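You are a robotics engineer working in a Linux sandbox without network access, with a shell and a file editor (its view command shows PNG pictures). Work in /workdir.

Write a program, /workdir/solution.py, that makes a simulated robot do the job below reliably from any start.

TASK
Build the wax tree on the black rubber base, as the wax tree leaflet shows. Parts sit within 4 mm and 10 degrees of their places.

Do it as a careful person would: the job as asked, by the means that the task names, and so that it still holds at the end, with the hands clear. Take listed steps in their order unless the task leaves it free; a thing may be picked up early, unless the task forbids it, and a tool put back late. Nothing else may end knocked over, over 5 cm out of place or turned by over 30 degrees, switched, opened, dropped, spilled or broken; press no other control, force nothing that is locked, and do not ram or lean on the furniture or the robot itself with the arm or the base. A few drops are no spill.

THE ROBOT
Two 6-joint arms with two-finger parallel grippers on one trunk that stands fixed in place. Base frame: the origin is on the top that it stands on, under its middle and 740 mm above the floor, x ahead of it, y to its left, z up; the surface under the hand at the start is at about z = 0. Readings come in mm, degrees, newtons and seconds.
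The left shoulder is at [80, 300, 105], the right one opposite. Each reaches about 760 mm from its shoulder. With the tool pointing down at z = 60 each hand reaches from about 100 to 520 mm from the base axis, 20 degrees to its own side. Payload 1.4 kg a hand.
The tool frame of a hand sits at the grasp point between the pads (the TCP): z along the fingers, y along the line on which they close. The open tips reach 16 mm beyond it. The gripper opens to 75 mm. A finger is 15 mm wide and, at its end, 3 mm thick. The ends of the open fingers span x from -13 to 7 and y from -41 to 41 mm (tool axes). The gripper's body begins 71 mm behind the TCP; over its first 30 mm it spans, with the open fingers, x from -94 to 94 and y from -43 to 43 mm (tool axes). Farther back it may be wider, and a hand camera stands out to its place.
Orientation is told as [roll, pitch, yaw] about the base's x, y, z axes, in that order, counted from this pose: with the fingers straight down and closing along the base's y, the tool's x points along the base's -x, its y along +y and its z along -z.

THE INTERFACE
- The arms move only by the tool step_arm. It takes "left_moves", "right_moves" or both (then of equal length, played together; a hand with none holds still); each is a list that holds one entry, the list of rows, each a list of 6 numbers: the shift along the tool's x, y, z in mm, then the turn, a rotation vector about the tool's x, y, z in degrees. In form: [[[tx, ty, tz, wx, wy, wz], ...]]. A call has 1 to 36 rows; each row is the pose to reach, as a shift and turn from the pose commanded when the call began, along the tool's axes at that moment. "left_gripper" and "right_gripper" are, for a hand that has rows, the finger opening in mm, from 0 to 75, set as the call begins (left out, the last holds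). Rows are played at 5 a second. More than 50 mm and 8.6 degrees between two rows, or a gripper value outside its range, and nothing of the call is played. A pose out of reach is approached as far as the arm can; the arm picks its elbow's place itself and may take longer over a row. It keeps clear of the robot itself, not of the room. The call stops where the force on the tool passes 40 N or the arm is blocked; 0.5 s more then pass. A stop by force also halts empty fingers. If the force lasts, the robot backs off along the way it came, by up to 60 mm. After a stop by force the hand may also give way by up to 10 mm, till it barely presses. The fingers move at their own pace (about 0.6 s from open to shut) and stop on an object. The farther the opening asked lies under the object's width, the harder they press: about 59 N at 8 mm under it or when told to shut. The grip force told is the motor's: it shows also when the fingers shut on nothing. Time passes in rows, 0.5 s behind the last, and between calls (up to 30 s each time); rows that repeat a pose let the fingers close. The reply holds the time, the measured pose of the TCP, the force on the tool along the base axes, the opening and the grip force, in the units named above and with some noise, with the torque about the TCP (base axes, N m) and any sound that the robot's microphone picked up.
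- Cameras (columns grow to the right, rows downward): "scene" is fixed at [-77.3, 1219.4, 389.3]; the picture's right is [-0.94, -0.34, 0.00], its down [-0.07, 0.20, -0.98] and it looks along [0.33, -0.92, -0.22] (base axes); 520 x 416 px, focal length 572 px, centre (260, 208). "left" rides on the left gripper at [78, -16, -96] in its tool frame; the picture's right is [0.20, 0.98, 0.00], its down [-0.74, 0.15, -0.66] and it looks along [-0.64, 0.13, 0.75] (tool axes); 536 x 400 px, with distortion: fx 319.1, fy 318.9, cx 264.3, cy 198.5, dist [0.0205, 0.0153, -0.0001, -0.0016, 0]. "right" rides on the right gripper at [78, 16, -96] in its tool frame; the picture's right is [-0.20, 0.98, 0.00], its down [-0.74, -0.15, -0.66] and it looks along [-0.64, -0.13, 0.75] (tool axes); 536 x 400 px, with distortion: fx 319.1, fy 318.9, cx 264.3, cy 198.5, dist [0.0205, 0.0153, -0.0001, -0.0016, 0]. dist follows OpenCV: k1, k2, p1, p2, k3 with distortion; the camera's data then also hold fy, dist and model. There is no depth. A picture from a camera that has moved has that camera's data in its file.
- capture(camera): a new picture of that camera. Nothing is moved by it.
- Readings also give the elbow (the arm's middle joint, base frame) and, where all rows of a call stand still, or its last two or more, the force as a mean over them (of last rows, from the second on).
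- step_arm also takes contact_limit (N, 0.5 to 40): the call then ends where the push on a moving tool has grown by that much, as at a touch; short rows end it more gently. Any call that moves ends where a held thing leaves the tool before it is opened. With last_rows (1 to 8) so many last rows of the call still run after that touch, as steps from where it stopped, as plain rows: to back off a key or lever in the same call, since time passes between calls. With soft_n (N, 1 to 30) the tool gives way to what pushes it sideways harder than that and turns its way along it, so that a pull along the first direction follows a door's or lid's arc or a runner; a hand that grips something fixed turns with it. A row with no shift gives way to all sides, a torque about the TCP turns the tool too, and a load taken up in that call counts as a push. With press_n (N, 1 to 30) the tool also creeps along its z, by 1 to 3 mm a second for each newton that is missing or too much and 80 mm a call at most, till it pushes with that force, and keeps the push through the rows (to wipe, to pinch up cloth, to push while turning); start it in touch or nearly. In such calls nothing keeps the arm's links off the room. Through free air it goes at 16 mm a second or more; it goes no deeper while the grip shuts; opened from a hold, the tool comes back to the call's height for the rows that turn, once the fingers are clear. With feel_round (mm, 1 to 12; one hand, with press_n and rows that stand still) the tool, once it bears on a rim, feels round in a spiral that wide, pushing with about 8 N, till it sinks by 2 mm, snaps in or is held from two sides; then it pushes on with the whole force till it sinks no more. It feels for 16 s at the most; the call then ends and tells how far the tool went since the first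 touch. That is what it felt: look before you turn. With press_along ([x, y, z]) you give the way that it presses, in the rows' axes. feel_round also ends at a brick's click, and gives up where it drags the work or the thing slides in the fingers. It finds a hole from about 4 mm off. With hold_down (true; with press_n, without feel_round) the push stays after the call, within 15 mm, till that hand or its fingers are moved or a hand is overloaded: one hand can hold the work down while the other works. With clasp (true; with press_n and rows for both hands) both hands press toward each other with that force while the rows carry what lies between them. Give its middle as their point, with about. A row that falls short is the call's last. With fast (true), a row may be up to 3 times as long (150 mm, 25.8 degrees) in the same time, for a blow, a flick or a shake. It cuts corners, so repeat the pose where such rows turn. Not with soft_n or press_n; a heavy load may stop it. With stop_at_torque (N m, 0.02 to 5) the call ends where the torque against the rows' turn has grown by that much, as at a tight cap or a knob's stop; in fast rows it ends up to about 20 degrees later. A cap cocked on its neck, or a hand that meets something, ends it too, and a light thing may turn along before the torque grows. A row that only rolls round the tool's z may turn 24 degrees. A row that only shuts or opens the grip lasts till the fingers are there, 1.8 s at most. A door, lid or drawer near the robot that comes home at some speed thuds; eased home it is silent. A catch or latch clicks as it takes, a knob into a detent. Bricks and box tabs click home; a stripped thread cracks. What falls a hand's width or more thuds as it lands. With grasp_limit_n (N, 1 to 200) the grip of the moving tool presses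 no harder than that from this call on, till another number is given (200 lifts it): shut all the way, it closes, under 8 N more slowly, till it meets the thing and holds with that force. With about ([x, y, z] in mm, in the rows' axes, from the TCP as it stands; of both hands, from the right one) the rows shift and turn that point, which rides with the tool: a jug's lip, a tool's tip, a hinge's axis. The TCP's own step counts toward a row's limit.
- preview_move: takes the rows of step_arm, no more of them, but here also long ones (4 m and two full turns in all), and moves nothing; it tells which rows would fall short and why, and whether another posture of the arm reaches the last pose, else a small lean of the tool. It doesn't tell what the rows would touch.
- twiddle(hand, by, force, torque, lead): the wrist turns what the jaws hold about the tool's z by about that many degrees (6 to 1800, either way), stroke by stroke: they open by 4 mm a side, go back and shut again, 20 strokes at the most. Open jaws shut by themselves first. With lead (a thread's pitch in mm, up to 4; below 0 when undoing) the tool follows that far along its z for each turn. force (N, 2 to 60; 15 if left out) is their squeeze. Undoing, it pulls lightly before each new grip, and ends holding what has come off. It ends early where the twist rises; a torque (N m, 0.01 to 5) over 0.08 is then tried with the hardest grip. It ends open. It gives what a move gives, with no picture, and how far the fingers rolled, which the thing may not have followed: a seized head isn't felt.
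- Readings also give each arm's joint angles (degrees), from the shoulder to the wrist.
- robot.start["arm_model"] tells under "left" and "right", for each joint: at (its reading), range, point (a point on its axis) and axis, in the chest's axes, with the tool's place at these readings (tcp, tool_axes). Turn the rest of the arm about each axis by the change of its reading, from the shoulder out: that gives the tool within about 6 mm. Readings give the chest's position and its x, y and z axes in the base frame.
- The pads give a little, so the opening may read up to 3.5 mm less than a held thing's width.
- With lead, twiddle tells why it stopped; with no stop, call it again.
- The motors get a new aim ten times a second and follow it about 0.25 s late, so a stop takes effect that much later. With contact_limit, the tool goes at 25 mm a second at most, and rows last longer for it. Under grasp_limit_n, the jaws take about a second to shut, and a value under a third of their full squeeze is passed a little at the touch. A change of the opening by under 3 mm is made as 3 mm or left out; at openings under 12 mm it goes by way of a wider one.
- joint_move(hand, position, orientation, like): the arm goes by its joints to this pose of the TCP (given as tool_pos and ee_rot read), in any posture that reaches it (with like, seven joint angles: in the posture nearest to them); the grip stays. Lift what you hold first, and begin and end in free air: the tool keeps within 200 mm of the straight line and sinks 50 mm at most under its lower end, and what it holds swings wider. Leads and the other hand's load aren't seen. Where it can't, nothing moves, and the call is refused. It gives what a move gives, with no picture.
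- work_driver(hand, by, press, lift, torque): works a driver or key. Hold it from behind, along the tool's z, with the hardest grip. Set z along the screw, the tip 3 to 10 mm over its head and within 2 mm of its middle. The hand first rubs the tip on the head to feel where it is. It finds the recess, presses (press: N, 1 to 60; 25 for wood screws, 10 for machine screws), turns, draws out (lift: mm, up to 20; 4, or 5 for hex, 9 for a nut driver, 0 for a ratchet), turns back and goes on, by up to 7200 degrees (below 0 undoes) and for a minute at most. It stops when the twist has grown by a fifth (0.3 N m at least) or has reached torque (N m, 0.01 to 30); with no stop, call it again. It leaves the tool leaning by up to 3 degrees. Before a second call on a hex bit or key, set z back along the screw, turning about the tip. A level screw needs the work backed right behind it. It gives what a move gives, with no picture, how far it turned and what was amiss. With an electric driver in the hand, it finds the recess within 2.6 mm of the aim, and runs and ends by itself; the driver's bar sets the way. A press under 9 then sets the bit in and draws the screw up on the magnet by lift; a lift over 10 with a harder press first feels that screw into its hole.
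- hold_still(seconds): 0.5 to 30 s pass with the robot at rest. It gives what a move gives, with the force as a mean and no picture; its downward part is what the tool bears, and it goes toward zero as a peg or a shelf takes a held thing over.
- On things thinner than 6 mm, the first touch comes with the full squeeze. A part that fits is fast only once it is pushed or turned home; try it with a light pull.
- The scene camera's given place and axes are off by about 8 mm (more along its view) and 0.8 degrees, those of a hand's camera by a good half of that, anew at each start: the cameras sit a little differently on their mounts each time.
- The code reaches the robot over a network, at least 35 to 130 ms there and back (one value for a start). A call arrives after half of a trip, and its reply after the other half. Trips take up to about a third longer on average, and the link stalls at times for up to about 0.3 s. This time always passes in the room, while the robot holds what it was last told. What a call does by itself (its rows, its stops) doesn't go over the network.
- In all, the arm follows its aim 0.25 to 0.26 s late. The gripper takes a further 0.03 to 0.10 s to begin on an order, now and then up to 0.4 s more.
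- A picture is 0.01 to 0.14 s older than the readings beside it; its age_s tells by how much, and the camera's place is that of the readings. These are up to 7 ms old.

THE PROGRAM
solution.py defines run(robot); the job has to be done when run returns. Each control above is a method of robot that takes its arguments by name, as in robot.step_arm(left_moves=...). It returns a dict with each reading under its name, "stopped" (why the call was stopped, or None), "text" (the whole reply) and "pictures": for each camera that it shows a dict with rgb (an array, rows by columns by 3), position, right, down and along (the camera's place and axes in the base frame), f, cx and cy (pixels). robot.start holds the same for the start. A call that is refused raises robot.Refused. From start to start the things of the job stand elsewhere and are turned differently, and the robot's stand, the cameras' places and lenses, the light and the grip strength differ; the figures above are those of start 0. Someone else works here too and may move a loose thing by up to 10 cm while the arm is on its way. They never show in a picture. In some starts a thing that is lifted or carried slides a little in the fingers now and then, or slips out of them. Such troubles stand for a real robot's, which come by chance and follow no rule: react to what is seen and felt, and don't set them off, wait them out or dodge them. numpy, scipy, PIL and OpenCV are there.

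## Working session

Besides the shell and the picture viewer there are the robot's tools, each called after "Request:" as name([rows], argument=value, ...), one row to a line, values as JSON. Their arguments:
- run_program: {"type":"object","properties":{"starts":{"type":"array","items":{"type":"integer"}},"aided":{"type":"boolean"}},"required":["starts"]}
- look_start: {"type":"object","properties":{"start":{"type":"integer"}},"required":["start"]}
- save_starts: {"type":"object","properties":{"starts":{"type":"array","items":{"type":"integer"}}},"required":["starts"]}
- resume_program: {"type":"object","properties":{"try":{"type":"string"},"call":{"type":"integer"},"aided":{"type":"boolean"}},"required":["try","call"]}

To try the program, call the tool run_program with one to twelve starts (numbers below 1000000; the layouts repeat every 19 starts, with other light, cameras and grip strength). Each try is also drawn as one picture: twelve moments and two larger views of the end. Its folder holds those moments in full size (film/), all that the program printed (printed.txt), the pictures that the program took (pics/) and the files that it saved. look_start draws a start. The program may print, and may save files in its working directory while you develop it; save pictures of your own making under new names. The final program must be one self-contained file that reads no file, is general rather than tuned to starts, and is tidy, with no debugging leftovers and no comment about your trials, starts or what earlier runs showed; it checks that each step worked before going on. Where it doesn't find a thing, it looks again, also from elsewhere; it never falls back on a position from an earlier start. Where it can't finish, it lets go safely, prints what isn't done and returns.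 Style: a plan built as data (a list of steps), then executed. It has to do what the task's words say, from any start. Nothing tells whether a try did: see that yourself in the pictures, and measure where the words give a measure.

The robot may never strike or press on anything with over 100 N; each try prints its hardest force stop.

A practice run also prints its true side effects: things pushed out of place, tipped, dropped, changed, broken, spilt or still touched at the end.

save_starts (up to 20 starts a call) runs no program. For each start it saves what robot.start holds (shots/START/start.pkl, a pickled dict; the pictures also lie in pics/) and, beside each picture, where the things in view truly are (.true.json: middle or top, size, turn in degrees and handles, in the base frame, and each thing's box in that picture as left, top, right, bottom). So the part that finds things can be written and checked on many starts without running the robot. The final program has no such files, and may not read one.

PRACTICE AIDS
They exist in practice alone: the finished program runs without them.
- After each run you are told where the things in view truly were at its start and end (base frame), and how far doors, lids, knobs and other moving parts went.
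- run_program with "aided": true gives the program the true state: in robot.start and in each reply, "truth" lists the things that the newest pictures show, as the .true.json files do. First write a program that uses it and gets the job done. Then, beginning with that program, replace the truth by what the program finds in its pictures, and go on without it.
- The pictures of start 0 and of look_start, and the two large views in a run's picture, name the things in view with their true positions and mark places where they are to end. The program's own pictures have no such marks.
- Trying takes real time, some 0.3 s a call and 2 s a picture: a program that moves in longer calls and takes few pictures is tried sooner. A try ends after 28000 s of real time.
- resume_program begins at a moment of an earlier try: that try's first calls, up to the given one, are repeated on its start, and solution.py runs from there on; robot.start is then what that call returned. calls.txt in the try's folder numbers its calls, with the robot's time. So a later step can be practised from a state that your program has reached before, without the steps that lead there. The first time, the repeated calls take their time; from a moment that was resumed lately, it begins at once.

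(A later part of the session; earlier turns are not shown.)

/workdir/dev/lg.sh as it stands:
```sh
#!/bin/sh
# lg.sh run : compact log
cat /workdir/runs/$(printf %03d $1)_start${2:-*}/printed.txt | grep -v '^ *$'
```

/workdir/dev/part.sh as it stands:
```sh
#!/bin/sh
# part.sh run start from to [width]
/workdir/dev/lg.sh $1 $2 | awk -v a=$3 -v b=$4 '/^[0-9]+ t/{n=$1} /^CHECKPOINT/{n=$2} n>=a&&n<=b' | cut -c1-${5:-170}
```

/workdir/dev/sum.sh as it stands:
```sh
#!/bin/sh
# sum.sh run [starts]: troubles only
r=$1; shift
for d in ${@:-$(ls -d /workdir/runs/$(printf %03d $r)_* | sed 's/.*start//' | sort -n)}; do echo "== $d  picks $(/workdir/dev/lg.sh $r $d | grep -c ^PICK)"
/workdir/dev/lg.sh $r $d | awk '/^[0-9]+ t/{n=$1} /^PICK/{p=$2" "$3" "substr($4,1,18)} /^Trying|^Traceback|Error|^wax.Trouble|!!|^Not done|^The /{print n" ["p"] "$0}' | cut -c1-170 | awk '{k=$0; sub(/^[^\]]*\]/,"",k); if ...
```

View /workdir/v/a.png

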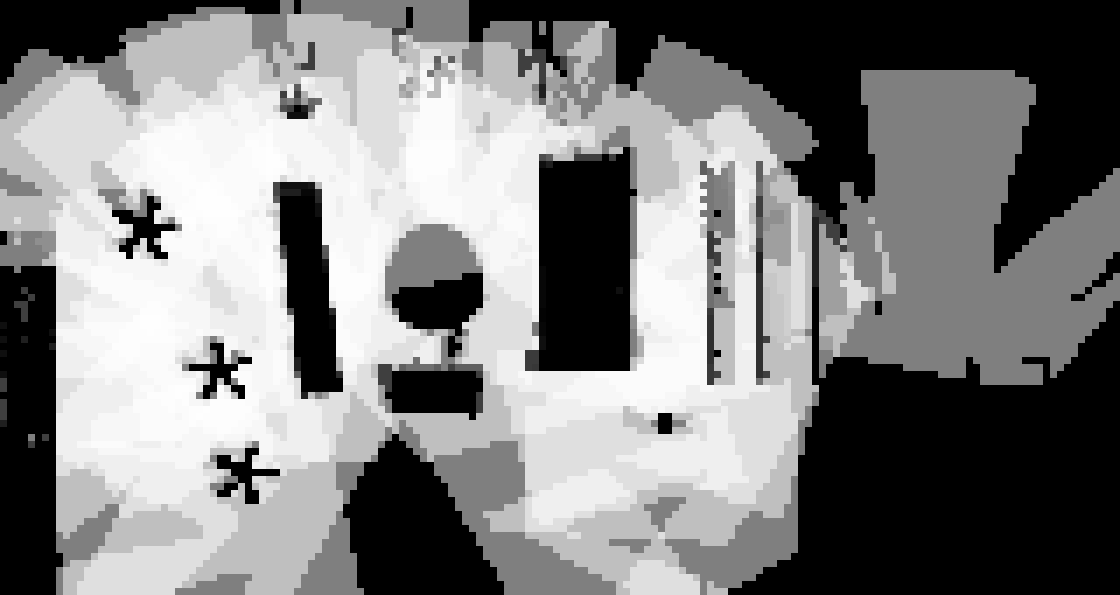

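Request:
run_program(starts=[9,10,12,15,16,17], aided=true)

```text
start 9: the program ran to its end; ended at 3096 s after 1934 calls; force stops 0; side effects: none; picture: runs/021_start9/film.png
truly, at the start (base frame, mm): rubber sprue base middle [349.0, 256.0, 13.0], turned 74.0 degrees; wax sprue button middle [271.0, 239.0, 9.0], turned -104.0 degrees; wax runner wheel middle [137.0, 475.0, 29.0], turned 146.0 degrees; wax ring pattern middle [271.0, 60.0, 24.0], turned -90.0 degrees; wax ring pattern middle [317.0, 60.0, 24.0], turned -90.0 degrees; wax ring pattern middle [363.0, 61.0, 24.0], turned -90.0 degrees; wax ring pattern middle [409.0, 61.0, 24.0], turned -90.0 degrees; wax ring pattern middle [455.0, 61.0, 24.0], turned -90.0 degrees; wax runner wheel middle [250.0, 499.0, 29.0], turned -46.0 degrees; wax crescent pattern middle [317.0, 110.0, 20.0], turned -90.0 degrees; wax crescent pattern middle [363.0, 111.0, 20.0], turned -90.0 degrees; wax crescent pattern middle [409.0, 111.0, 20.0], turned -90.0 degrees; wax crescent pattern middle [455.0, 111.0, 20.0], turned -90.0 degrees; wax runner wheel middle [413.0, 585.0, 29.0], turned 151.0 degrees; wax drop pattern middle [248.0, 388.0, 24.0], turned -83.0 degrees; wax drop pattern middle [294.0, 393.0, 24.0], turned -83.0 degrees
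truly, at the end (base frame, mm): rubber sprue base middle [351.0, 260.0, 13.0], turned 71.0 degrees; wax sprue button middle [351.0, 260.0, 28.0], turned -29.0 degrees; wax runner wheel middle [351.0, 264.0, 112.0], turned 171.0 degrees; wax ring pattern middle [382.0, 266.0, 60.0], turned -82.0 degrees; wax ring pattern middle [357.0, 292.0, 60.0], turned -3.0 degrees; wax ring pattern middle [323.0, 274.0, 60.0], turned 67.0 degrees; wax runner wheel middle [348.0, 262.0, 66.0], turned -116.0 degrees; wax crescent pattern middle [228.0, 461.0, 7.0], turned -26.0 degrees; wax crescent pattern middle [328.0, 239.0, 102.0], turned -47.0 degrees; wax crescent pattern middle [381.0, 265.0, 102.0], turned 97.0 degrees; wax crescent pattern middle [324.0, 275.0, 102.0], turned -116.0 degrees; wax crescent pattern middle [355.0, 291.0, 102.0], turned -9.0 degrees; wax runner wheel middle [413.0, 585.0, 29.0], turned 151.0 degrees; wax drop pattern middle [248.0, 388.0, 24.0], turned -83.0 degrees; wax drop pattern middle [294.0, 393.0, 24.0], turned -83.0 degrees; wax drop pattern middle [339.0, 398.0, 24.0], turned -83.0 degrees

start 10: the program ran to its end; ended at 1392 s after 1171 calls; force stops 0; side effects: none; picture: runs/021_start10/film.png
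truly, at the start (base frame, mm): rubber sprue base middle [424.0, -14.0, 13.0], turned 165.0 degrees; wax sprue button middle [128.0, -64.0, 21.0], turned -172.0 degrees; wax runner wheel middle [215.0, 311.0, 29.0], turned 51.0 degrees; wax ring pattern middle [256.0, -217.0, 24.0], turned -87.0 degrees; wax ring pattern middle [302.0, -215.0, 24.0], turned -87.0 degrees; wax ring pattern middle [348.0, -213.0, 24.0], turned -87.0 degrees; wax ring pattern middle [394.0, -211.0, 24.0], turned -87.0 degrees; wax ring pattern middle [440.0, -208.0, 24.0], turned -87.0 degrees; wax runner wheel middle [176.0, 154.0, 29.0], turned -105.0 degrees; wax crescent pattern middle [254.0, -167.0, 20.0], turned -87.0 degrees; wax crescent pattern middle [300.0, -165.0, 20.0], turned -87.0 degrees; wax crescent pattern middle [346.0, -163.0, 20.0], turned -87.0 degrees; wax crescent pattern middle [391.0, -161.0, 20.0], turned -87.0 degrees; wax crescent pattern middle [437.0, -159.0, 20.0], turned -87.0 degrees; wax runner wheel middle [304.0, 30.0, 29.0], turned 98.0 degrees; wax drop pattern middle [286.0, 183.0, 24.0], turned -100.0 degrees
truly, at the end (base frame, mm): rubber sprue base middle [424.0, -14.0, 13.0], turned 165.0 degrees; wax runner wheel middle [427.0, -13.0, 158.0], turned 93.0 degrees; wax ring pattern middle [425.0, 18.0, 60.0], turned 171.0 degrees; wax ring pattern middle [455.0, -8.0, 60.0], turned -74.0 degrees; wax ring pattern middle [405.0, -37.0, 60.0], turned 137.0 degrees; wax ring pattern middle [441.0, -41.0, 60.0], turned -148.0 degrees; wax ring pattern middle [395.0, -2.0, 60.0], turned -114.0 degrees; wax runner wheel middle [422.0, -16.0, 66.0], turned -41.0 degrees; wax crescent pattern middle [439.0, -40.0, 102.0], turned -147.0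 degrees; wax crescent pattern middle [455.0, -6.0, 102.0], turned -83.0 degrees; wax crescent pattern middle [404.0, -37.0, 102.0], turned 141.0 degrees; wax crescent pattern middle [428.0, 17.0, 102.0], turned 170.0 degrees; wax crescent pattern middle [395.0, -2.0, 102.0], turned -110.0 degrees; wax runner wheel middle [427.0, -13.0, 112.0], turned 102.0 degrees; wax drop pattern middle [433.0, -42.0, 151.0], turned -164.0 degrees; wax drop pattern middle [399.0, 2.0, 151.0], turned -126.0 degrees

start 12: the program ran to its end; ended at 1249 s after 952 calls; force stops 0; side effects: none; picture: runs/021_start12/film.png
truly, at the start (base frame, mm): rubber sprue base middle [343.0, -28.0, 13.0], turned -34.0 degrees; wax sprue button middle [463.0, -49.0, 21.0], turned 102.0 degrees; wax runner wheel middle [80.0, 148.0, 29.0], turned 94.0 degrees; wax ring pattern middle [215.0, -285.0, 24.0], turned -66.0 degrees; wax ring pattern middle [257.0, -266.0, 24.0], turned -66.0 degrees; wax ring pattern middle [299.0, -247.0, 24.0], turned -66.0 degrees; wax ring pattern middle [341.0, -228.0, 24.0], turned -66.0 degrees; wax ring pattern middle [383.0, -209.0, 24.0], turned -66.0 degrees; wax runner wheel middle [323.0, 281.0, 29.0], turned 12.0 degrees; wax crescent pattern middle [195.0, -239.0, 20.0], turned -66.0 degrees; wax crescent pattern middle [237.0, -220.0, 20.0], turned -66.0 degrees; wax crescent pattern middle [278.0, -201.0, 20.0], turned -66.0 degrees; wax crescent pattern middle [320.0, -182.0, 20.0], turned -66.0 degrees; wax crescent pattern middle [362.0, -163.0, 20.0], turned -66.0 degrees; wax runner wheel middle [580.0, 247.0, 29.0], turned -88.0 degrees; wax drop pattern middle [227.0, 138.0, 24.0], turned -87.0 degrees
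truly, at the end (base frame, mm): rubber sprue base middle [343.0, -28.0, 13.0], turned -34.0 degrees; wax runner wheel middle [345.0, -31.0, 112.0], turned 34.0 degrees; wax ring pattern middle [315.0, -16.0, 60.0], turned -113.0 degrees; wax ring pattern middle [373.0, -20.0, 60.0], turned 107.0 degrees; wax ring pattern middle [324.0, -53.0, 60.0], turned -39.0 degrees; wax ring pattern middle [361.0, -54.0, 60.0], turned 34.0 degrees; wax runner wheel middle [344.0, -31.0, 66.0], turned 35.0 degrees; wax crescent pattern middle [313.0, -17.0, 102.0], turned -108.0 degrees; wax crescent pattern middle [325.0, -54.0, 102.0], turned -42.0 degrees; wax crescent pattern middle [345.0, 4.0, 102.0], turned 2.0 degrees; wax runner wheel middle [340.0, -27.0, 158.0], turned -111.0 degrees; wax drop pattern middle [358.0, -54.0, 151.0], turned -151.0 degrees; wax drop pattern middle [316.0, -16.0, 151.0], turned -115.0 degrees; wax drop pattern middle [372.0, -18.0, 151.0], turned -70.0 degrees; wax star pattern middle [343.0, -28.0, 199.0], turned 142.0 degrees; wide pattern board middle [290.0, -223.0, 7.0], turned -66.0 degrees

start 15: the program ran to its end; ended at 1374 s after 1052 calls; force stops 0; side effects: none; picture: runs/021_start15/film.png
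truly, at the start (base frame, mm): rubber sprue base middle [361.0, -64.0, 13.0], turned 62.0 degrees; wax sprue button middle [180.0, -46.0, 21.0], turned -107.0 degrees; wax runner wheel middle [169.0, 235.0, 29.0], turned -19.0 degrees; wax ring pattern middle [185.0, -277.0, 24.0], turned -79.0 degrees; wax ring pattern middle [230.0, -269.0, 24.0], turned -79.0 degrees; wax ring pattern middle [276.0, -260.0, 24.0], turned -79.0 degrees; wax ring pattern middle [321.0, -252.0, 24.0], turned -79.0 degrees; wax ring pattern middle [366.0, -243.0, 24.0], turned -79.0 degrees; wax runner wheel middle [362.0, 285.0, 29.0], turned -110.0 degrees; wax crescent pattern middle [221.0, -219.0, 20.0], turned -79.0 degrees; wax crescent pattern middle [266.0, -211.0, 20.0], turned -79.0 degrees; wax crescent pattern middle [312.0, -203.0, 20.0], turned -79.0 degrees; wax crescent pattern middle [357.0, -194.0, 20.0], turned -79.0 degrees; wax runner wheel middle [521.0, 291.0, 29.0], turned -105.0 degrees; wax drop pattern middle [176.0, 68.0, 24.0], turned -86.0 degrees; wax drop pattern middle [222.0, 70.0, 24.0], turned -86.0 degrees
truly, at the end (base frame, mm): rubber sprue base middle [361.0, -64.0, 13.0], turned 62.0 degrees; wax sprue button middle [361.0, -64.0, 28.0], turned 174.0 degrees; wax runner wheel middle [358.0, -65.0, 158.0], turned -64.0 degrees; wax ring pattern middle [341.0, -41.0, 60.0], turned -140.0 degrees; wax ring pattern middle [391.0, -69.0, 60.0], turned 80.0 degrees; wax ring pattern middle [334.0, -79.0, 60.0], turned 121.0 degrees; wax ring pattern middle [367.0, -95.0, 60.0], turned 4.0 degrees; wax runner wheel middle [362.0, -61.0, 66.0], turned 152.0 degrees; wax crescent pattern middle [339.0, -42.0, 102.0], turned -134.0 degrees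; wax crescent pattern middle [333.0, -78.0, 102.0], turned -61.0 degrees; wax crescent pattern middle [365.0, -95.0, 102.0], turned -170.0 degrees; wax runner wheel middle [358.0, -62.0, 112.0], turned -136.0 degrees; wax drop pattern middle [392.0, -68.0, 151.0], turned -99.0 degrees; wax drop pattern middle [340.0, -40.0, 151.0], turned -133.0 degrees; wax drop pattern middle [334.0, -79.0, 151.0], turned -60.0 degrees; wax drop pattern middle [375.0, -38.0, 151.0], turned -30.0 degrees

start 16: the program ran to its end; ended at 1599 s after 1240 calls; force stops 0; side effects: none; picture: runs/021_start16/film.png
truly, at the start (base frame, mm): rubber sprue base middle [337.0, 183.0, 13.0], turned -86.0 degrees; wax sprue button middle [427.0, 229.0, 21.0], turned 10.0 degrees; wax runner wheel middle [276.0, 382.0, 29.0], turned 13.0 degrees; wax ring pattern middle [298.0, 18.0, 24.0], turned -91.0 degrees; wax ring pattern middle [344.0, 17.0, 24.0], turned -91.0 degrees; wax ring pattern middle [390.0, 17.0, 24.0], turned -91.0 degrees; wax ring pattern middle [436.0, 16.0, 24.0], turned -91.0 degrees; wax runner wheel middle [97.0, 451.0, 29.0], turned -125.0 degrees; wax crescent pattern middle [253.0, 69.0, 20.0], turned -91.0 degrees; wax crescent pattern middle [299.0, 68.0, 20.0], turned -91.0 degrees; wax crescent pattern middle [345.0, 67.0, 20.0], turned -91.0 degrees; wax crescent pattern middle [391.0, 67.0, 20.0], turned -91.0 degrees; wax crescent pattern middle [437.0, 66.0, 20.0], turned -91.0 degrees; wax runner wheel middle [438.0, 407.0, 29.0], turned -117.0 degrees; wax drop pattern middle [258.0, 300.0, 24.0], turned -90.0 degrees; wax drop pattern middle [304.0, 300.0, 24.0], turned -90.0 degrees
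truly, at the end (base frame, mm): rubber sprue base middle [337.0, 183.0, 13.0], turned -86.0 degrees; wax sprue button middle [337.0, 183.0, 28.0], turned 52.0 degrees; wax runner wheel middle [335.0, 181.0, 66.0], turned -57.0 degrees; wax ring pattern middle [347.0, 213.0, 60.0], turned -25.0 degrees; wax ring pattern middle [314.0, 202.0, 60.0], turned 54.0 degrees; wax ring pattern middle [310.0, 167.0, 60.0], turned -53.0 degrees; wax runner wheel middle [335.0, 185.0, 158.0], turned -136.0 degrees; wax crescent pattern middle [349.0, 211.0, 102.0], turned -20.0 degrees; wax crescent pattern middle [368.0, 179.0, 102.0], turned 83.0 degrees; wax crescent pattern middle [315.0, 204.0, 102.0], turned -133.0 degrees; wax runner wheel middle [335.0, 185.0, 112.0], turned -132.0 degrees; wax drop pattern middle [317.0, 206.0, 151.0], turned 47.0 degrees; wax drop pattern middle [340.0, 151.0, 151.0], turned 13.0 degrees; wax drop pattern middle [354.0, 211.0, 151.0], turned -23.0 degrees; wax drop pattern middle [368.0, 178.0, 151.0], turned -102.0 degrees; wax star pattern middle [337.0, 183.0, 199.0], turned -26.0 degrees

start 17: the program ran to its end; ended at 1185 s after 930 calls; force stops 0; side effects: none; picture: runs/021_start17/film.png
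truly, at the start (base frame, mm): rubber sprue base middle [339.0, -37.0, 13.0], turned -96.0 degrees; wax sprue button middle [147.0, -43.0, 21.0], turned -138.0 degrees; wax runner wheel middle [251.0, 301.0, 29.0], turned -81.0 degrees; wax ring pattern middle [268.0, -273.0, 24.0], turned -92.0 degrees; wax ring pattern middle [314.0, -274.0, 24.0], turned -92.0 degrees; wax ring pattern middle [360.0, -276.0, 24.0], turned -92.0 degrees; wax ring pattern middle [406.0, -277.0, 24.0], turned -92.0 degrees; wax ring pattern middle [452.0, -279.0, 24.0], turned -92.0 degrees; wax crescent pattern middle [316.0, -224.0, 20.0], turned -92.0 degrees; wax crescent pattern middle [362.0, -226.0, 20.0], turned -92.0 degrees; wax crescent pattern middle [408.0, -227.0, 20.0], turned -92.0 degrees; wax crescent pattern middle [454.0, -229.0, 20.0], turned -92.0 degrees; wax runner wheel middle [444.0, 302.0, 29.0], turned -14.0 degrees; wax drop pattern middle [166.0, 71.0, 24.0], turned -75.0 degrees; wax drop pattern middle [211.0, 83.0, 24.0], turned -75.0 degrees; wax drop pattern middle [255.0, 94.0, 24.0], turned -75.0 degrees
truly, at the end (base frame, mm): rubber sprue base middle [339.0, -37.0, 13.0], turned -96.0 degrees; wax runner wheel middle [337.0, -40.0, 66.0], turned -38.0 degrees; wax ring pattern middle [356.0, -63.0, 60.0], turned -145.0 degrees; wax runner wheel middle [339.0, -34.0, 158.0], turned 178.0 degrees; wax drop pattern middle [357.0, -61.0, 151.0], turned -141.0 degrees; wax drop pattern middle [369.0, -27.0, 151.0], turned -78.0 degrees; wax star pattern middle [339.0, -37.0, 199.0], turned -39.0 degrees; pronged bar middle [350.0, -374.0, 9.0], turned 0.0 degrees; wide pattern board middle [362.0, -251.0, 7.0], turned -92.0 degrees; pronged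 bar middle [350.0, -430.0, 9.0], turned 0.0 degrees; narrow pattern board middle [257.0, 94.0, 7.0], turned -75.0 degrees; pronged bar middle [350.0, -486.0, 9.0], turned 0.0 degrees; sprue block middle [225.0, -30.0, 9.0], turned -90.0 degrees; plating rack frame middle [390.0, -660.0, 108.0], turned -90.0 degrees
```

```bash
cd /workdir/dev && sh sum.sh 21 | grep -v 'joints allow'; cat tr.py
```

```text
== 9  picks 24
153 [88 left button(349.9,467.7] Trying again: the left hand does not come to rest at its goal.
183 [157 left button(349.7,466.9] Trying again: the fingers did not close on the button.
252 [188 left button(349.6,466.8] Trying again: the left hand does not come to rest at its goal.
   x2
332 [324 left button(349.3,466.4] Trying again: the fingers did not close on the button.
   x3
524 [444 left button(363.2,482.5]    !! moved 525 rubber sprue base [349. 257.  13.] [350. 259.  13.]
935 [916 left crescent(362.6,114] Trying again: the right arm has no free way.
   x6
1145 [1143 left crescent(215.2,468] Trying again: the crescent is not where it should be.
1240 [1143 left crescent(215.2,468] Trying again: no crescent or no seat for it is to be seen.
   x8
1930 [1143 left crescent(215.2,468] Not done: set the crescents into the second wheel.
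1930 [1143 left crescent(215.2,468] Not done: set the third wheel on the second.
1930 [1143 left crescent(215.2,468] Not done: set the drops into the third wheel.
1930 [1143 left crescent(215.2,468] Not done: set the star on top.
TREE bu(8.0 l2 y-15) cr(3.1 l0 y-2) ri(3.0 l0 y-2) wh(29.5 l2 y-1) cr(3.0 l0 y-3) ri(3.0 l1 y-3) cr(3.1 l6 y2) cr(3.0 l0 y1) ri(3.2 l8 y3) ri(3.0 l0 y5) ri(3.0 l0 y2) wh(45.9 l0 y-1)
== 10  picks 25
436 [402 right crescent(253.5,-16] Trying again: the right hand does not come to rest at its goal.
893 [885 left drop(383.3,161.8,4] Trying again: the drop is not in sight.
   x4
1169 [1101 right star(267.0,-53.9,0] The wax tree stands as the leaflet shows it.
TREE wh(46.0 l0 y-9) dr(3.1 l7 y-6) wh(45.8 l1 y-1) dr(3.1 l6 y6) dr(3.2 l6 y-4) dr(3.0 l0 y4) st(46.1 l0 y1) dr(3.2 l7 y-0) cr(3.1 l0 y4) cr(3.2 l6 y3) ri(3.3 l7 y-1) cr(3.1 l6 y-5) ri(3.1 l0 y2) ri(3.1 l6 y-4) cr(3.3 l7 y1) ri(3.0 l0 y-0) cr(3.3 l7 y1) ri(3.3 l6 y1) wh(29.4 l1 y-4) bu(8.3 l0 y-2)
== 12  picks 22
562 [558 left wheel(592.3,244.8,] Trying again: the wheel is not where it should be.
949 [876 left star(215.5,81.8,0.] The wax tree stands as the leaflet shows it.
TREE wh(29.5 l0 y-8) dr(3.2 l7 y3) dr(3.3 l7 y3) dr(3.1 l8 y-5) dr(3.2 l6 y4) bu(8.4 l1 y-10) st(46.0 l0 y2) dr(3.3 l8 y-4) cr(3.1 l0 y2) cr(3.1 l8 y3) ri(2.7 l1 y-3) ri(3.0 l1 y-1) cr(3.2 l8 y-3) ri(3.2 l7 y-3) ri(3.2 l1 y-1) cr(3.1 l5 y3) cr(2.9 l1 y2) ri(3.0 l7 y-3) wh(45.9 l2 y-1) wh(45.9 l1 y-2)
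== 15  picks 21
1050 [1011 right star(250.0,-102.6,] The wax tree stands as the leaflet shows it.
TREE wh(29.1 l5 y-13) wh(45.7 l0 y0) dr(3.1 l8 y4) st(46.0 l0 y1) dr(3.1 l7 y0) dr(3.0 l5 y3) dr(3.2 l7 y-2) cr(3.0 l1 y1) cr(3.0 l0 y2) cr(3.0 l0 y2) cr(3.1 l0 y3) ri(3.0 l0 y0) ri(3.1 l8 y2) bu(8.8 l5 y-9) cr(3.0 l0 y2) ri(3.2 l7 y4) ri(3.2 l8 y-2) ri(3.1 l7 y-4) wh(45.9 l0 y-0) dr(3.2 l6 y2)
== 16  picks 30
685 [673 left crescent(373.4,178] Trying again: the crescent is not where it should be.
832 [825 left drop(354.4,297.2,4] Trying again: the drop is not in sight.
   x2
1236 [1190 left star(200.4,-33.4,0] The wax tree stands as the leaflet shows it.
TREE wh(45.7 l0 y-3) bu(8.8 l1 y-0) dr(3.3 l6 y3) dr(3.2 l0 y-3) dr(3.0 l0 y4) cr(3.1 l8 y-5) cr(3.0 l0 y-1) cr(3.2 l1 y-1) cr(3.2 l8 y-4) ri(3.0 l8 y4) ri(3.0 l0 y0) ri(2.9 l0 y3) ri(3.2 l8 y-4) ri(3.1 l0 y4) cr(3.3 l7 y4) wh(29.1 l1 y11) dr(3.2 l6 y4) dr(3.3 l8 y4) st(46.0 l1 y1) wh(45.9 l0 y-4)
== 17  picks 21
795 [776 right drop(207.6,82.4,4.] Trying again: the drop is not in sight.
928 [886 left star(198.4,188.8,0] The wax tree stands as the leaflet shows it.
TREE wh(45.7 l1 y-1) wh(29.6 l3 y6) dr(3.2 l0 y1) wh(46.0 l0 y1) dr(3.3 l6 y4) bu(8.8 l3 y-6) st(46.1 l0 y-1) cr(3.3 l7 y-1) cr(3.1 l7 y1) ri(3.2 l8 y-4) cr(3.0 l0 y1) ri(3.0 l0 y1) cr(3.2 l7 y2) cr(3.2 l0 y-0) ri(3.2 l0 y2) ri(3.1 l1 y-1) ri(3.1 l0 y-1) dr(3.1 l0 y-0) dr(3.0 l0 y-0) dr(3.4 l7 y-5)
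# tr.py run start [from to]: changes of the true tree
from util import *
import glob
d=glob.glob(f'/workdir/runs/{int(sys.argv[1]):03d}_start{sys.argv[2]}')[0]
lo,hi=map(int,sys.argv[3:5]) if len(sys.argv)>3 else (0,99999)
state={}
for l in records(d+'/looks.pkl'):
    T=l['truth'] or []
    for t in T:
        if 'base' in t['name']: state['base']=(*t['centre'][:2],t['yaw'])
    if 'base' not in state: continue
    b=np.array(state['base'][:2]);out=[]
    for t in T:
        c=np.array(t['centre'])
        if not t['name'].startswith('wax') or norm(c[:2]-b)>36: continue
        nm=t['name'].split()[1][:2].replace('ru','wh').replace('sp','bu');z=c[2]
        zs={'bu':[28],'wh':[66,112,158],'ri':[60],'cr':[102],'dr':[151],'st':[199]}[nm]
        if min(abs(z-np.array(zs)))>2: continue
        key=nm+(str(int(round((z-20)/46))) if nm=='wh' else '' if nm in('bu','st') else '@%d'%(round(heading(c[:2]-b)/24)*24))
        v=(round(wrap(t['yaw'],72 if nm=='wh' else 180)),t['tilt'])
        o=state.get(key)
        if o is None or abs(wrap(o[0]-v[0],72 if nm=='wh' else 180))>1 or abs(o[1]-v[1])>3: out.append(f'{key}:{v[0]}/{v[1]}');state[key]=v
    if out and lo<=l['n']<=hi: print(l['n'],state['base'],' '.join(out))
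```

```bash
cd /workdir/dev && OMP_NUM_THREADS=1 python3 tr.py 21 10 | cut -c1-200; sh lg.sh 21 10 | grep '^PICK' | cut -c1-90
```

```text
82 (424.0, -14.0, 165.0) bu:87/0
112 (424.0, -14.0, 165.0) bu:65/0
128 (424.0, -14.0, 165.0) wh1:32/0
159 (424.0, -14.0, 165.0) ri@168:70/2
163 (424.0, -14.0, 165.0) ri@144:70/4
214 (424.0, -14.0, 165.0) ri@24:-73/0 ri@144:68/7
266 (424.0, -14.0, 165.0) ri@-48:33/8
303 (424.0, -14.0, 165.0) ri@-48:32/1 ri@168:67/0
307 (424.0, -14.0, 165.0) ri@-120:-44/1
350 (424.0, -14.0, 165.0) ri@96:-6/2
354 (424.0, -14.0, 165.0) ri@96:-6/7
395 (424.0, -14.0, 165.0) wh2:31/2
461 (424.0, -14.0, 165.0) cr@-48:34/4
465 (424.0, -14.0, 165.0) cr@-48:34/0
493 (424.0, -14.0, 165.0) cr@-72:34/0
512 (424.0, -14.0, 165.0) cr@24:-77/7
549 (424.0, -14.0, 165.0) cr@-120:-44/7
588 (424.0, -14.0, 165.0) cr@-144:-40/8 cr@96:-8/2
589 (424.0, -14.0, 165.0) cr@72:-8/2
592 (424.0, -14.0, 165.0) cr@72:-8/8
630 (424.0, -14.0, 165.0) cr@0:-82/8 cr@-120:-39/4
634 (424.0, -14.0, 165.0) cr@96:-11/8 cr@144:68/4
651 (424.0, -14.0, 165.0) cr@24:-82/4
653 (424.0, -14.0, 165.0) cr@-144:-39/1
698 (424.0, -14.0, 165.0) cr@72:-5/6 cr@144:67/0
734 (424.0, -14.0, 165.0) wh3:28/2 cr@-120:-39/0
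738 (424.0, -14.0, 165.0) cr@24:-82/8
775 (424.0, -14.0, 165.0) cr@-120:-39/6 cr@168:67/5
819 (424.0, -14.0, 165.0) wh3:26/0
838 (424.0, -14.0, 165.0) dr@-72:29/6
877 (424.0, -14.0, 165.0) dr@-48:29/8
881 (424.0, -14.0, 165.0) dr@-72:23/8
935 (424.0, -14.0, 165.0) wh3:28/2
938 (424.0, -14.0, 165.0) dr@-48:21/4
951 (424.0, -14.0, 165.0) wh3:26/0 dr@-72:20/5
959 (424.0, -14.0, 165.0) wh3:24/0
1041 (424.0, -14.0, 165.0) wh3:26/0
1042 (424.0, -14.0, 165.0) cr@144:68/5
1044 (424.0, -14.0, 165.0) ri@96:-9/8 cr@72:-8/8 cr@168:70/8
1070 (424.0, -14.0, 165.0) wh3:23/1 ri@24:-74/8 ri@-48:32/7 cr@-48:33/8 dr@-72:18/1
1071 (424.0, -14.0, 165.0) ri@-120:-44/5
1073 (424.0, -14.0, 165.0) ri@168:66/7
1087 (424.0, -14.0, 165.0) wh3:21/0 ri@0:-74/8 ri@168:66/0 cr@72:-10/8 dr@-72:17/9
PICK 39 right button(129.6,-64.9,0.0 y-0 l0.1 e2 m0) width 19 tilt 20
PICK 86 left wheel(221.0,204.2,0.0 y0 l0.0 e3 m0) width 19 tilt 25
PICK 132 right ring(438.0,-215.8,5.0 y92 l0.2 e4 m0) width 6 tilt 25
PICK 167 right ring(300.2,-219.1,5.0 y91 l0.1 e4 m0) width 6 tilt 30
PICK 218 right ring(392.8,-216.3,4.9 y92 l0.2 e8 m0) width 6 tilt 25
PICK 270 right ring(346.8,-217.6,5.0 y91 l0.2 e10 m0) width 6 tilt 25
PICK 311 right ring(254.9,-220.2,5.1 y91 l0.2 e7 m0) width 6 tilt 25
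PICK 358 right wheel(304.7,26.5,-0.0 y61 l0.1 e12 m0) width 19 tilt 25
PICK 402 right crescent(253.5,-169.9,5.0 y91 l0.1 e10 m0) width 6 tilt 35
PICK 469 right crescent(299.5,-168.8,5.0 y92 l0.1 e11 m0) width 6 tilt 35
PICK 516 right crescent(345.5,-167.5,5.0 y92 l0.3 e15 m0) width 6 tilt 30
PICK 553 right crescent(391.5,-166.2,5.0 y92 l0.4 e11 m0) width 6 tilt 30
PICK 596 right crescent(437.5,-164.9,5.0 y92 l0.4 e11 m0) width 6 tilt 30
PICK 638 left crescent(430.6,11.0,86.7 y-12 l6.6 e14 m0) width 6 tilt 20
PICK 702 left wheel(222.5,311.1,0.0 y14 l0.1 e4 m0) width 19 tilt 30
PICK 742 left drop(473.4,143.0,5.1 y78 l0.3 e10 m0) width 6 tilt 35
PICK 783 right drop(293.0,180.4,4.9 y78 l0.2 e9 m0) width 6 tilt 30
PICK 842 right drop(338.1,171.1,4.9 y78 l0.2 e8 m0) width 6 tilt 35
PICK 885 left drop(383.3,161.8,4.9 y79 l0.3 e11 m0) width 6 tilt 35
PICK 896 left drop(383.3,161.7,4.9 y79 l0.3 e12 m0) width 6 tilt 25
PICK 967 left drop(428.4,152.4,5.0 y79 l0.2 e15 m0) width 6 tilt 35
PICK 983 left drop(428.6,149.7,4.4 y79 l1.6 e17 m0) width 6 tilt 35
PICK 998 left drop(428.6,148.4,3.9 y79 l2.1 e17 m0) width 6 tilt 35
PICK 1007 left drop(428.4,149.8,4.5 y79 l1.6 e17 m0) width 17 tilt 35
PICK 1101 right star(267.0,-53.9,0.1 y67 l0.2 e14 m0) width 7 tilt 35
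```

```bash
cd /workdir/dev && sh part.sh 21 10 1015 1101 150 | sed 's/ look \(.\) \(.\{60\}\).*/ look \1 \2/' | awk '/in seat/{c++; if(c%2==0) next} /look r/{next} {print}'
```

```text
1015 t1241.0 look l dr0.84/63/2
      error [-1.92  0.8  -1.32 -0.1   0.08  0.44]
      nudge [ 0.    0.   -0.    0.57  0.   -0.28] got [-0.11 -0.01 -0.03  0.47 -0.02 -0.4 ]
1017 t1242.3 look l dr0.84/64/1
      grip (0,) 16.0 26.7
1019 t1244.5 look l dr*0.85/41/2
      glide left [-23.   6. 110.  32.   7. -10.] err [ 0.08 -0.05  0.18  0.17 -0.05  0.05] [421. 152.  91.] F [-1.   0.  -0.3]
1021 t1247.2 look l dr*0.97/61/3
in hand [ 1.26  0.32  0.54  0.52 -1.39  1.51]
      glide left [-33.  27.  56.  67.  16. -28.] err [-0.01  0.38 -0.58  0.4   0.04  0.06] [463.  59. 208.] F [-2.5  0.2 -1.8]
      glide left [-43.  42.  29.  80.  26. -46.] err [ 0.09 -0.75  1.7  -0.67 -0.27  0.39] [450. -16. 216.] F [ 1.9 -0.8  1.2]
1024 t1252.5 look l wh0.93/75/6 dr*0.92/63/3 dr1.00/30/1 dr0.94/50/5
      in seat [-1.48  0.58 50.76 -5.32  5.5  -0.47] sd [0.19 0.47 0.31] on [426.56 -19.43 129.79   0.09  -0.1   59.38]
      glide right [ -8.   7. 107.  22.  61. -42.] err [ 0.11  0.11  0.19 -0.35 -0.44  0.13] [ 483. -228.  160.] F [ 0.3  0.9 -0.2]
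1026 t1255.2 look l wh0.95/79/3 dr*0.94/62/2 dr1.00/30/1 dr0.98/49/2
      in seat [-1.58  0.89 50.9  -5.36  5.53 -0.06] sd [0.14 0.2  0.16] on [426.57 -19.43 129.78   0.11  -0.07  59.41]
      glide left [-42.  41.  39.  76.  25. -45.] err [ 0.18  0.11  0.92 -0.66 -0.6  -0.14] [453. -16. 175.] F [-0.6  1.5 -1.2]
1029 t1257.9 look l wh0.96/185/2 dr0.94/81/16 dr0.97/62/8 dr0.85/66/5 dr0.94/53/
      in seat [-0.62 -0.81  8.9  -1.96  3.21  0.19] sd [0.1  0.15 0.12] on [426.59 -19.49 129.77   0.1   -0.07  59.43]
      error [ 26.84 -26.17   6.15   2.67   2.12  -0.09]
      nudge [ 0.    0.71 -2.87  0.    0.    0.  ] got [-0.    1.   -3.34  0.43 -0.   -0.09]
1032 t1260.5 look l wh0.91/171/3 dr0.91/55/5 dr1.00/62/5 dr0.82/62/2 dr0.95/60/1
      in seat [-6.56 -5.78 18.05 -3.22  4.62  0.24] sd [0.11 0.14 0.12] on [426.58 -19.52 129.77   0.11  -0.05  59.44]
      error [-5.69  4.4  -1.05  2.96  2.44 -0.13]
      nudge [ 0.   -0.    0.    0.   -0.54  2.57] got [ 0.09 -0.13  0.29 -0.19 -0.8   2.57]
1035 t1262.9 look l wh0.94/164/2 dr0.96/56/3 dr1.00/56/5 dr0.92/61/2 dr0.96/56/1
      in seat [-5.95 -4.   17.32 -2.74  3.7  -2.28] sd [0.1  0.13 0.11] on [426.58 -19.54 129.77   0.11  -0.04  59.44]
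      error [ 2.46  1.84 -0.39  2.29  2.15  1.36]
      nudge [0.   0.   0.   0.   0.22 0.  ] got [ 0.01  0.08 -0.16  0.1   0.2   0.  ]
1038 t1264.6 look l wh0.91/162/2 dr0.94/53/4 dr1.00/58/6 dr0.97/61/3 dr0.91/56/1
      in seat [-5.56 -4.33 17.43 -2.8   3.56 -2.25] sd [0.1  0.12 0.11] on [426.57 -19.57 129.76   0.11  -0.03  59.45]
      error [ 1.08  0.36 -0.47  2.17  2.18  1.33]
      nudge [0.   1.46 0.   0.   0.   0.  ] got [-0.2   1.07  0.89 -0.1  -0.   -0.08]
      SINK 12.6 [-0.2   1.07  0.89 -0.1  -0.   -0.08] F [ 0.9 -0.9  0.6]
1041 t1267.0 look l wh0.91/199/1 dr0.96/83/7 dr0.97/65/4 dr0.97/67/2 dr0.87/55/7
      in seat [-5.78 -3.6   3.61 -1.38  2.04 -3.34] sd [0.21 0.22 0.15] on [426.43 -19.77 129.6   -0.05   0.01  60.61]
      nudge [ 0.   -1.07 -0.    0.    0.    0.  ] got [-0.01 -1.12  0.1  -0.09 -0.02  0.08]
1044 t1269.4 look l wh0.92/174/1 dr0.99/72/5 dr0.89/63/7 dr0.98/64/9 1.00/56/234
      in seat [-5.22 -3.19 12.55 -1.9   2.83 -3.27] sd [0.26 0.2  0.17] on [426.41 -19.49 129.73   0.15   0.01  60.63]
1046 t1269.4 look l wh0.95/174/2 dr0.96/72/2 dr0.94/62/7 dr1.00/64/6 dr0.96/56/2
      in seat [-5.17 -3.17 12.55 -1.86  2.71 -3.19] sd [0.24 0.16 0.13] on [426.41 -19.48 129.74   0.15   0.01  60.64]
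      error [-0.06  4.2   1.69  1.77  1.68  1.89]
      nudge [ 0.   -0.32  0.    0.    0.    1.  ] got [ 0.11  0.15 -0.67  0.31  0.02  1.22]
1049 t1272.6 look l wh0.86/166/1 dr0.94/63/2 dr0.98/66/4 dr0.95/65/4 dr1.00/54/1
      in seat [-4.23 -3.53 14.62 -2.04  2.13 -4.18] sd [0.23 0.15 0.13] on [426.41 -19.52 129.74   0.14   0.01  60.66]
      error [-4.7   3.21  0.02  1.12  1.62  2.46]
      nudge [ 0.   -0.29  0.45  0.    0.    0.  ] got [-0.02  0.02  0.05  0.18  0.01 -0.01]
1052 t1274.5 look l wh0.85/167/1 dr0.95/66/2 dr0.97/66/2 dr0.97/63/4 dr0.98/54/1
      in seat [-3.49 -3.16 13.83 -2.13  1.88 -4.03] sd [0.22 0.15 0.13] on [426.41 -19.59 129.74   0.15   0.02  60.68]
      error [ 0.61 -2.68  1.02  1.03  1.76  2.37]
      nudge [ 0.    0.    0.    0.    0.   -0.69] got [-0.01  0.04 -0.3  -0.03  0.   -0.8 ]
1055 t1277.0 look l wh0.90/163/1 dr0.92/60/1 dr1.00/64/2 dr1.00/62/4 dr0.95/56/2
      in seat [-4.93 -3.48 15.52 -2.28  2.51 -3.26] sd [0.21 0.13 0.12] on [426.41 -19.63 129.73   0.15   0.02  60.68]
      error [-4.57  6.02 -0.51  1.35  1.75  1.92]
      nudge [0.   0.   0.46 0.   0.   0.48] got [ 0.   -0.13  0.79 -0.09 -0.02  0.78]
1058 t1278.7 look l wh0.85/172/1 dr0.99/73/2 dr0.99/69/3 dr0.98/63/3 dr1.00/54/1
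      in seat [-2.85 -2.43 12.25 -1.86  1.63 -3.84] sd [0.2  0.13 0.11] on [426.41 -19.63 129.73   0.15   0.03  60.68]
      error [ 0.42 -1.45  1.49  0.92  1.56  2.26]
      nudge [ 0.   -0.28 -0.    0.    0.   -0.39] got [ 0.01 -0.39  0.06 -0.02  0.   -0.47]
1061 t1280.5 look l wh0.87/163/2 dr0.98/63/1 dr0.98/66/2 dr0.97/63/2 dr1.00/54/1
      in seat [-3.09 -2.17 15.09 -2.    2.11 -3.41] sd [0.2  0.12 0.11] on [426.41 -19.64 129.73   0.15   0.04  60.68]
      error [-0.86  1.51 -0.5   1.08  1.5   2.01]
      nudge [0.   0.   0.   0.   0.   0.35] got [-0.    0.01 -0.1  -0.01  0.01  0.11]
1064 t1282.2 look l wh0.84/163/1 dr0.97/60/1 dr1.00/67/2 dr0.97/61/1 dr0.96/54/0
      in seat [-3.11 -2.32 15.66 -2.06  2.06 -3.47] sd [0.19 0.12 0.11] on [426.41 -19.64 129.73   0.14   0.04  60.69]
      error [-2.73  2.66 -1.01  0.98  1.49  2.04]
      nudge [0.   0.   0.   0.21 0.   0.  ] got [ 0.01 -0.09  0.18  0.16 -0.01 -0.01]
1067 t1284.0 look l wh0.81/159/2 dr0.95/62/2 dr1.00/68/2 dr0.98/60/3 dr1.00/53/0
      in seat [-2.25 -1.66 15.28 -1.89  1.84 -3.46] sd [0.18 0.12 0.11] on [426.41 -19.64 129.73   0.14   0.05  60.69]
      error [-0.4   0.23 -0.84  0.86  1.36  2.03]
      nudge [0.   1.22 0.   0.   0.   0.  ] got [ 0.03  1.12  0.12  0.03  0.01 -0.  ]
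      SINK 10.5 [ 0.03  1.12  0.12  0.03  0.01 -0.  ] F [-1.1  0.9 -1.5]
1070 t1286.4 look l wh0.83/206/3 0.99/80/266 dr0.99/80/25 0.98/65/178 0.98/65/27
      in seat [ 4.69  2.14  6.93 -4.33  3.07  0.06] sd [3.75 1.94 1.14] on [430.13 -23.96 129.35   3.71   2.17  57.14]
      nudge [-0.   -1.12 -0.   -0.   -0.    0.  ] got [ 0.07 -0.29 -0.52  0.06 -0.02  0.01]
1073 t1289.1 look l wh0.76/156/4 dr0.95/79/3 1.00/64/457 1.00/64/73 dr1.00/64/23
      in seat [-1.15 -3.07 10.21 -1.63  1.11 -0.12] sd [0.35 0.22 0.3 ] on [425.91 -19.69 129.65   0.01   0.34  57.34]
1075 t1289.1 look l wh0.95/190/3 dr0.97/77/0 dr0.99/71/0 dr1.00/67/0 dr0.94/66/2
      in seat [-1.08 -3.07 10.08 -1.66  1.15  0.03] sd [0.33 0.17 0.25] on [425.94 -19.73 129.66   0.05   0.26  57.24]
      error [-10.53   1.58   1.48   0.71   1.22  -0.03]
      nudge [ 0.   -1.01  1.16  0.    0.   -2.01] got [-0.   -0.6   1.01  0.02  0.02 -2.  ]
1078 t1292.7 look l wh0.93/194/1 dr0.98/85/2 dr1.00/74/4 dr1.00/66/1 dr0.94/64/0
      in seat [-0.55 -0.83  9.51 -1.35  1.99  1.82] sd [0.33 0.17 0.24] on [425.94 -19.79 129.67   0.05   0.23  57.22]
      error [-0.48 -1.06  1.99  1.43  1.06 -1.07]
      nudge [ 0.   -0.37  0.    0.    0.   -0.18] got [-0.01 -0.3  -0.04  0.01 -0.02 -0.01]
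1081 t1294.7 look l wh0.96/185/0 dr0.99/74/0 dr1.00/72/1 dr1.00/65/1 dr0.97/64/1
      in seat [-0.36 -0.59 12.5  -1.54  2.26  1.99] sd [0.32 0.16 0.21] on [425.96 -19.81 129.67   0.07   0.22  57.19]
      error [-0.65 -0.97  0.09  1.45  1.02 -1.17]
      nudge [ 0.    0.    0.    0.    0.   -0.15] got [-0.01  0.15 -0.26  0.12  0.   -0.04]
1084 t1296.5 look l wh0.95/187/1 dr0.99/75/0 dr1.00/72/0 dr1.00/66/2 dr0.91/65/1
      in seat [-0.42 -0.59 12.51 -1.47  2.27  2.16] sd [0.32 0.15 0.19] on [425.97 -19.85 129.68   0.08   0.21  57.18]
      error [-1.2  -0.29  0.02  1.45  0.95 -1.27]
      nudge [0.  0.9 0.  0.  0.  0. ] got [-0.07  0.67  0.17 -0.03  0.    0.01]
      SINK 7.7 [-0.07  0.67  0.17 -0.03  0.    0.01] F [-1.5  1.  -1. ]
1087 t1299.0 look l wh0.88/199/0 0.96/85/189 dr0.96/85/16 0.87/77/43 dr0.87/77/5
      in seat [-0.03 -0.33  6.57 -1.4   2.23  3.15] sd [0.38 0.52 0.3 ] on [426.54 -19.95 129.52   0.74   0.34  56.18]
      nudge [0.   0.21 0.   0.   0.   0.  ] got [ 0.03 -0.17  0.33 -0.18  0.    0.01]
      SINK 1.8 [ 0.03 -0.17  0.33 -0.18  0.    0.01] F [ 1.3 -1.5  1.1]
1090 t1300.9 look l wh0.93/208/0 dr0.98/86/1 dr1.00/76/2 dr0.99/70/4 dr0.95/66/1
      in seat [ 0.   -0.29  6.53 -1.3   2.18  3.24] sd [0.42 0.71 0.36] on [426.49 -19.78 129.53   0.61   0.28  56.08]
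      nudge [0.  0.2 0.  0.  0.  0. ] got [ 0.06  0.21 -0.22  0.07  0.01  0.  ]
      SINK 1.7 [ 0.06  0.21 -0.22  0.07  0.01  0.  ] F [-0.9  0.  -0.5]
1093 t1302.8 look l wh0.92/213/0 dr0.97/86/1 dr1.00/77/2 dr1.00/70/3 dr0.92/66/7
      in seat [ 0.05 -0.34  5.66 -1.22  2.03  3.37] sd [0.45 0.86 0.41] on [426.52 -19.91 129.55   0.58   0.31  55.94]
      grip (np.float64(19.3),) 19.1 0.0
      grip (np.float64(28.0),) 28.1 0.1
1097 t1305.9 look l wh0.84/212/0 dr0.97/88/2 0.94/62/1044 0.94/62/72 dr0.94/62/2
      in seat [-0.   -0.73 -0.14 -1.2   2.03  3.41] sd [0.6  0.94 2.05] on [426.1  -19.87 129.62   0.37  -0.06  56.08]
      glide left [-42.  41.  29.  79.  24. -44.] err [ 0.09  1.28 -2.93  1.83 -0.01 -0.1 ] [453. -17. 223.] F [-3.   2.3 -2.5]
1100 t1309.2 look l wh0.92/59/1 dr0.96/48/5 dr0.95/20/3
      in seat [-0.09  0.34 -0.07  4.38  2.72  4.74] sd [0.42 0.33 0.25] on [426.06 -19.74 129.64   0.25   0.17  56.13]
CHECKPOINT 1101
TREE wh(45.9 l1 y-8) dr(3.0 l5 y-4) wh(45.7 l2 y-0) dr(3.3 l5 y5) dr(2.5 l5 y-3) dr(2.9 l0 y4) dr(2.9 l7 y0) cr(2.9 l1 y4) cr(2.8 l5 y3) ri(3.3 l7 y-1
CHECKPOINT 1101
TREE wh(45.9 l1 y-8) dr(3.0 l5 y-4) wh(45.7 l2 y-0) dr(3.3 l5 y5) dr(2.5 l5 y-3) dr(2.9 l0 y4) dr(2.9 l7 y0) cr(2.9 l1 y4) cr(2.8 l5 y3) ri(3.3 l7 y-1
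choose cost 9  0.1 s
PICK 1101 right star(267.0,-53.9,0.1 y67 l0.2 e14 m0) width 7 tilt 35
      glide left [  0. -28. 110.  84.   0.   0.] err [-0.    0.02 -0.4   0.59  0.11  0.19] [212. 296. 191.] F [ 0.1 -0.4  1.1]
      glide right [ 47. -13. 125.  31.  14. -16.] err [-0.21 -0.13  0.31 -0.12  0.2   0.09] [264. -60. 101.] F [ 0.   0.  -0.5]
```

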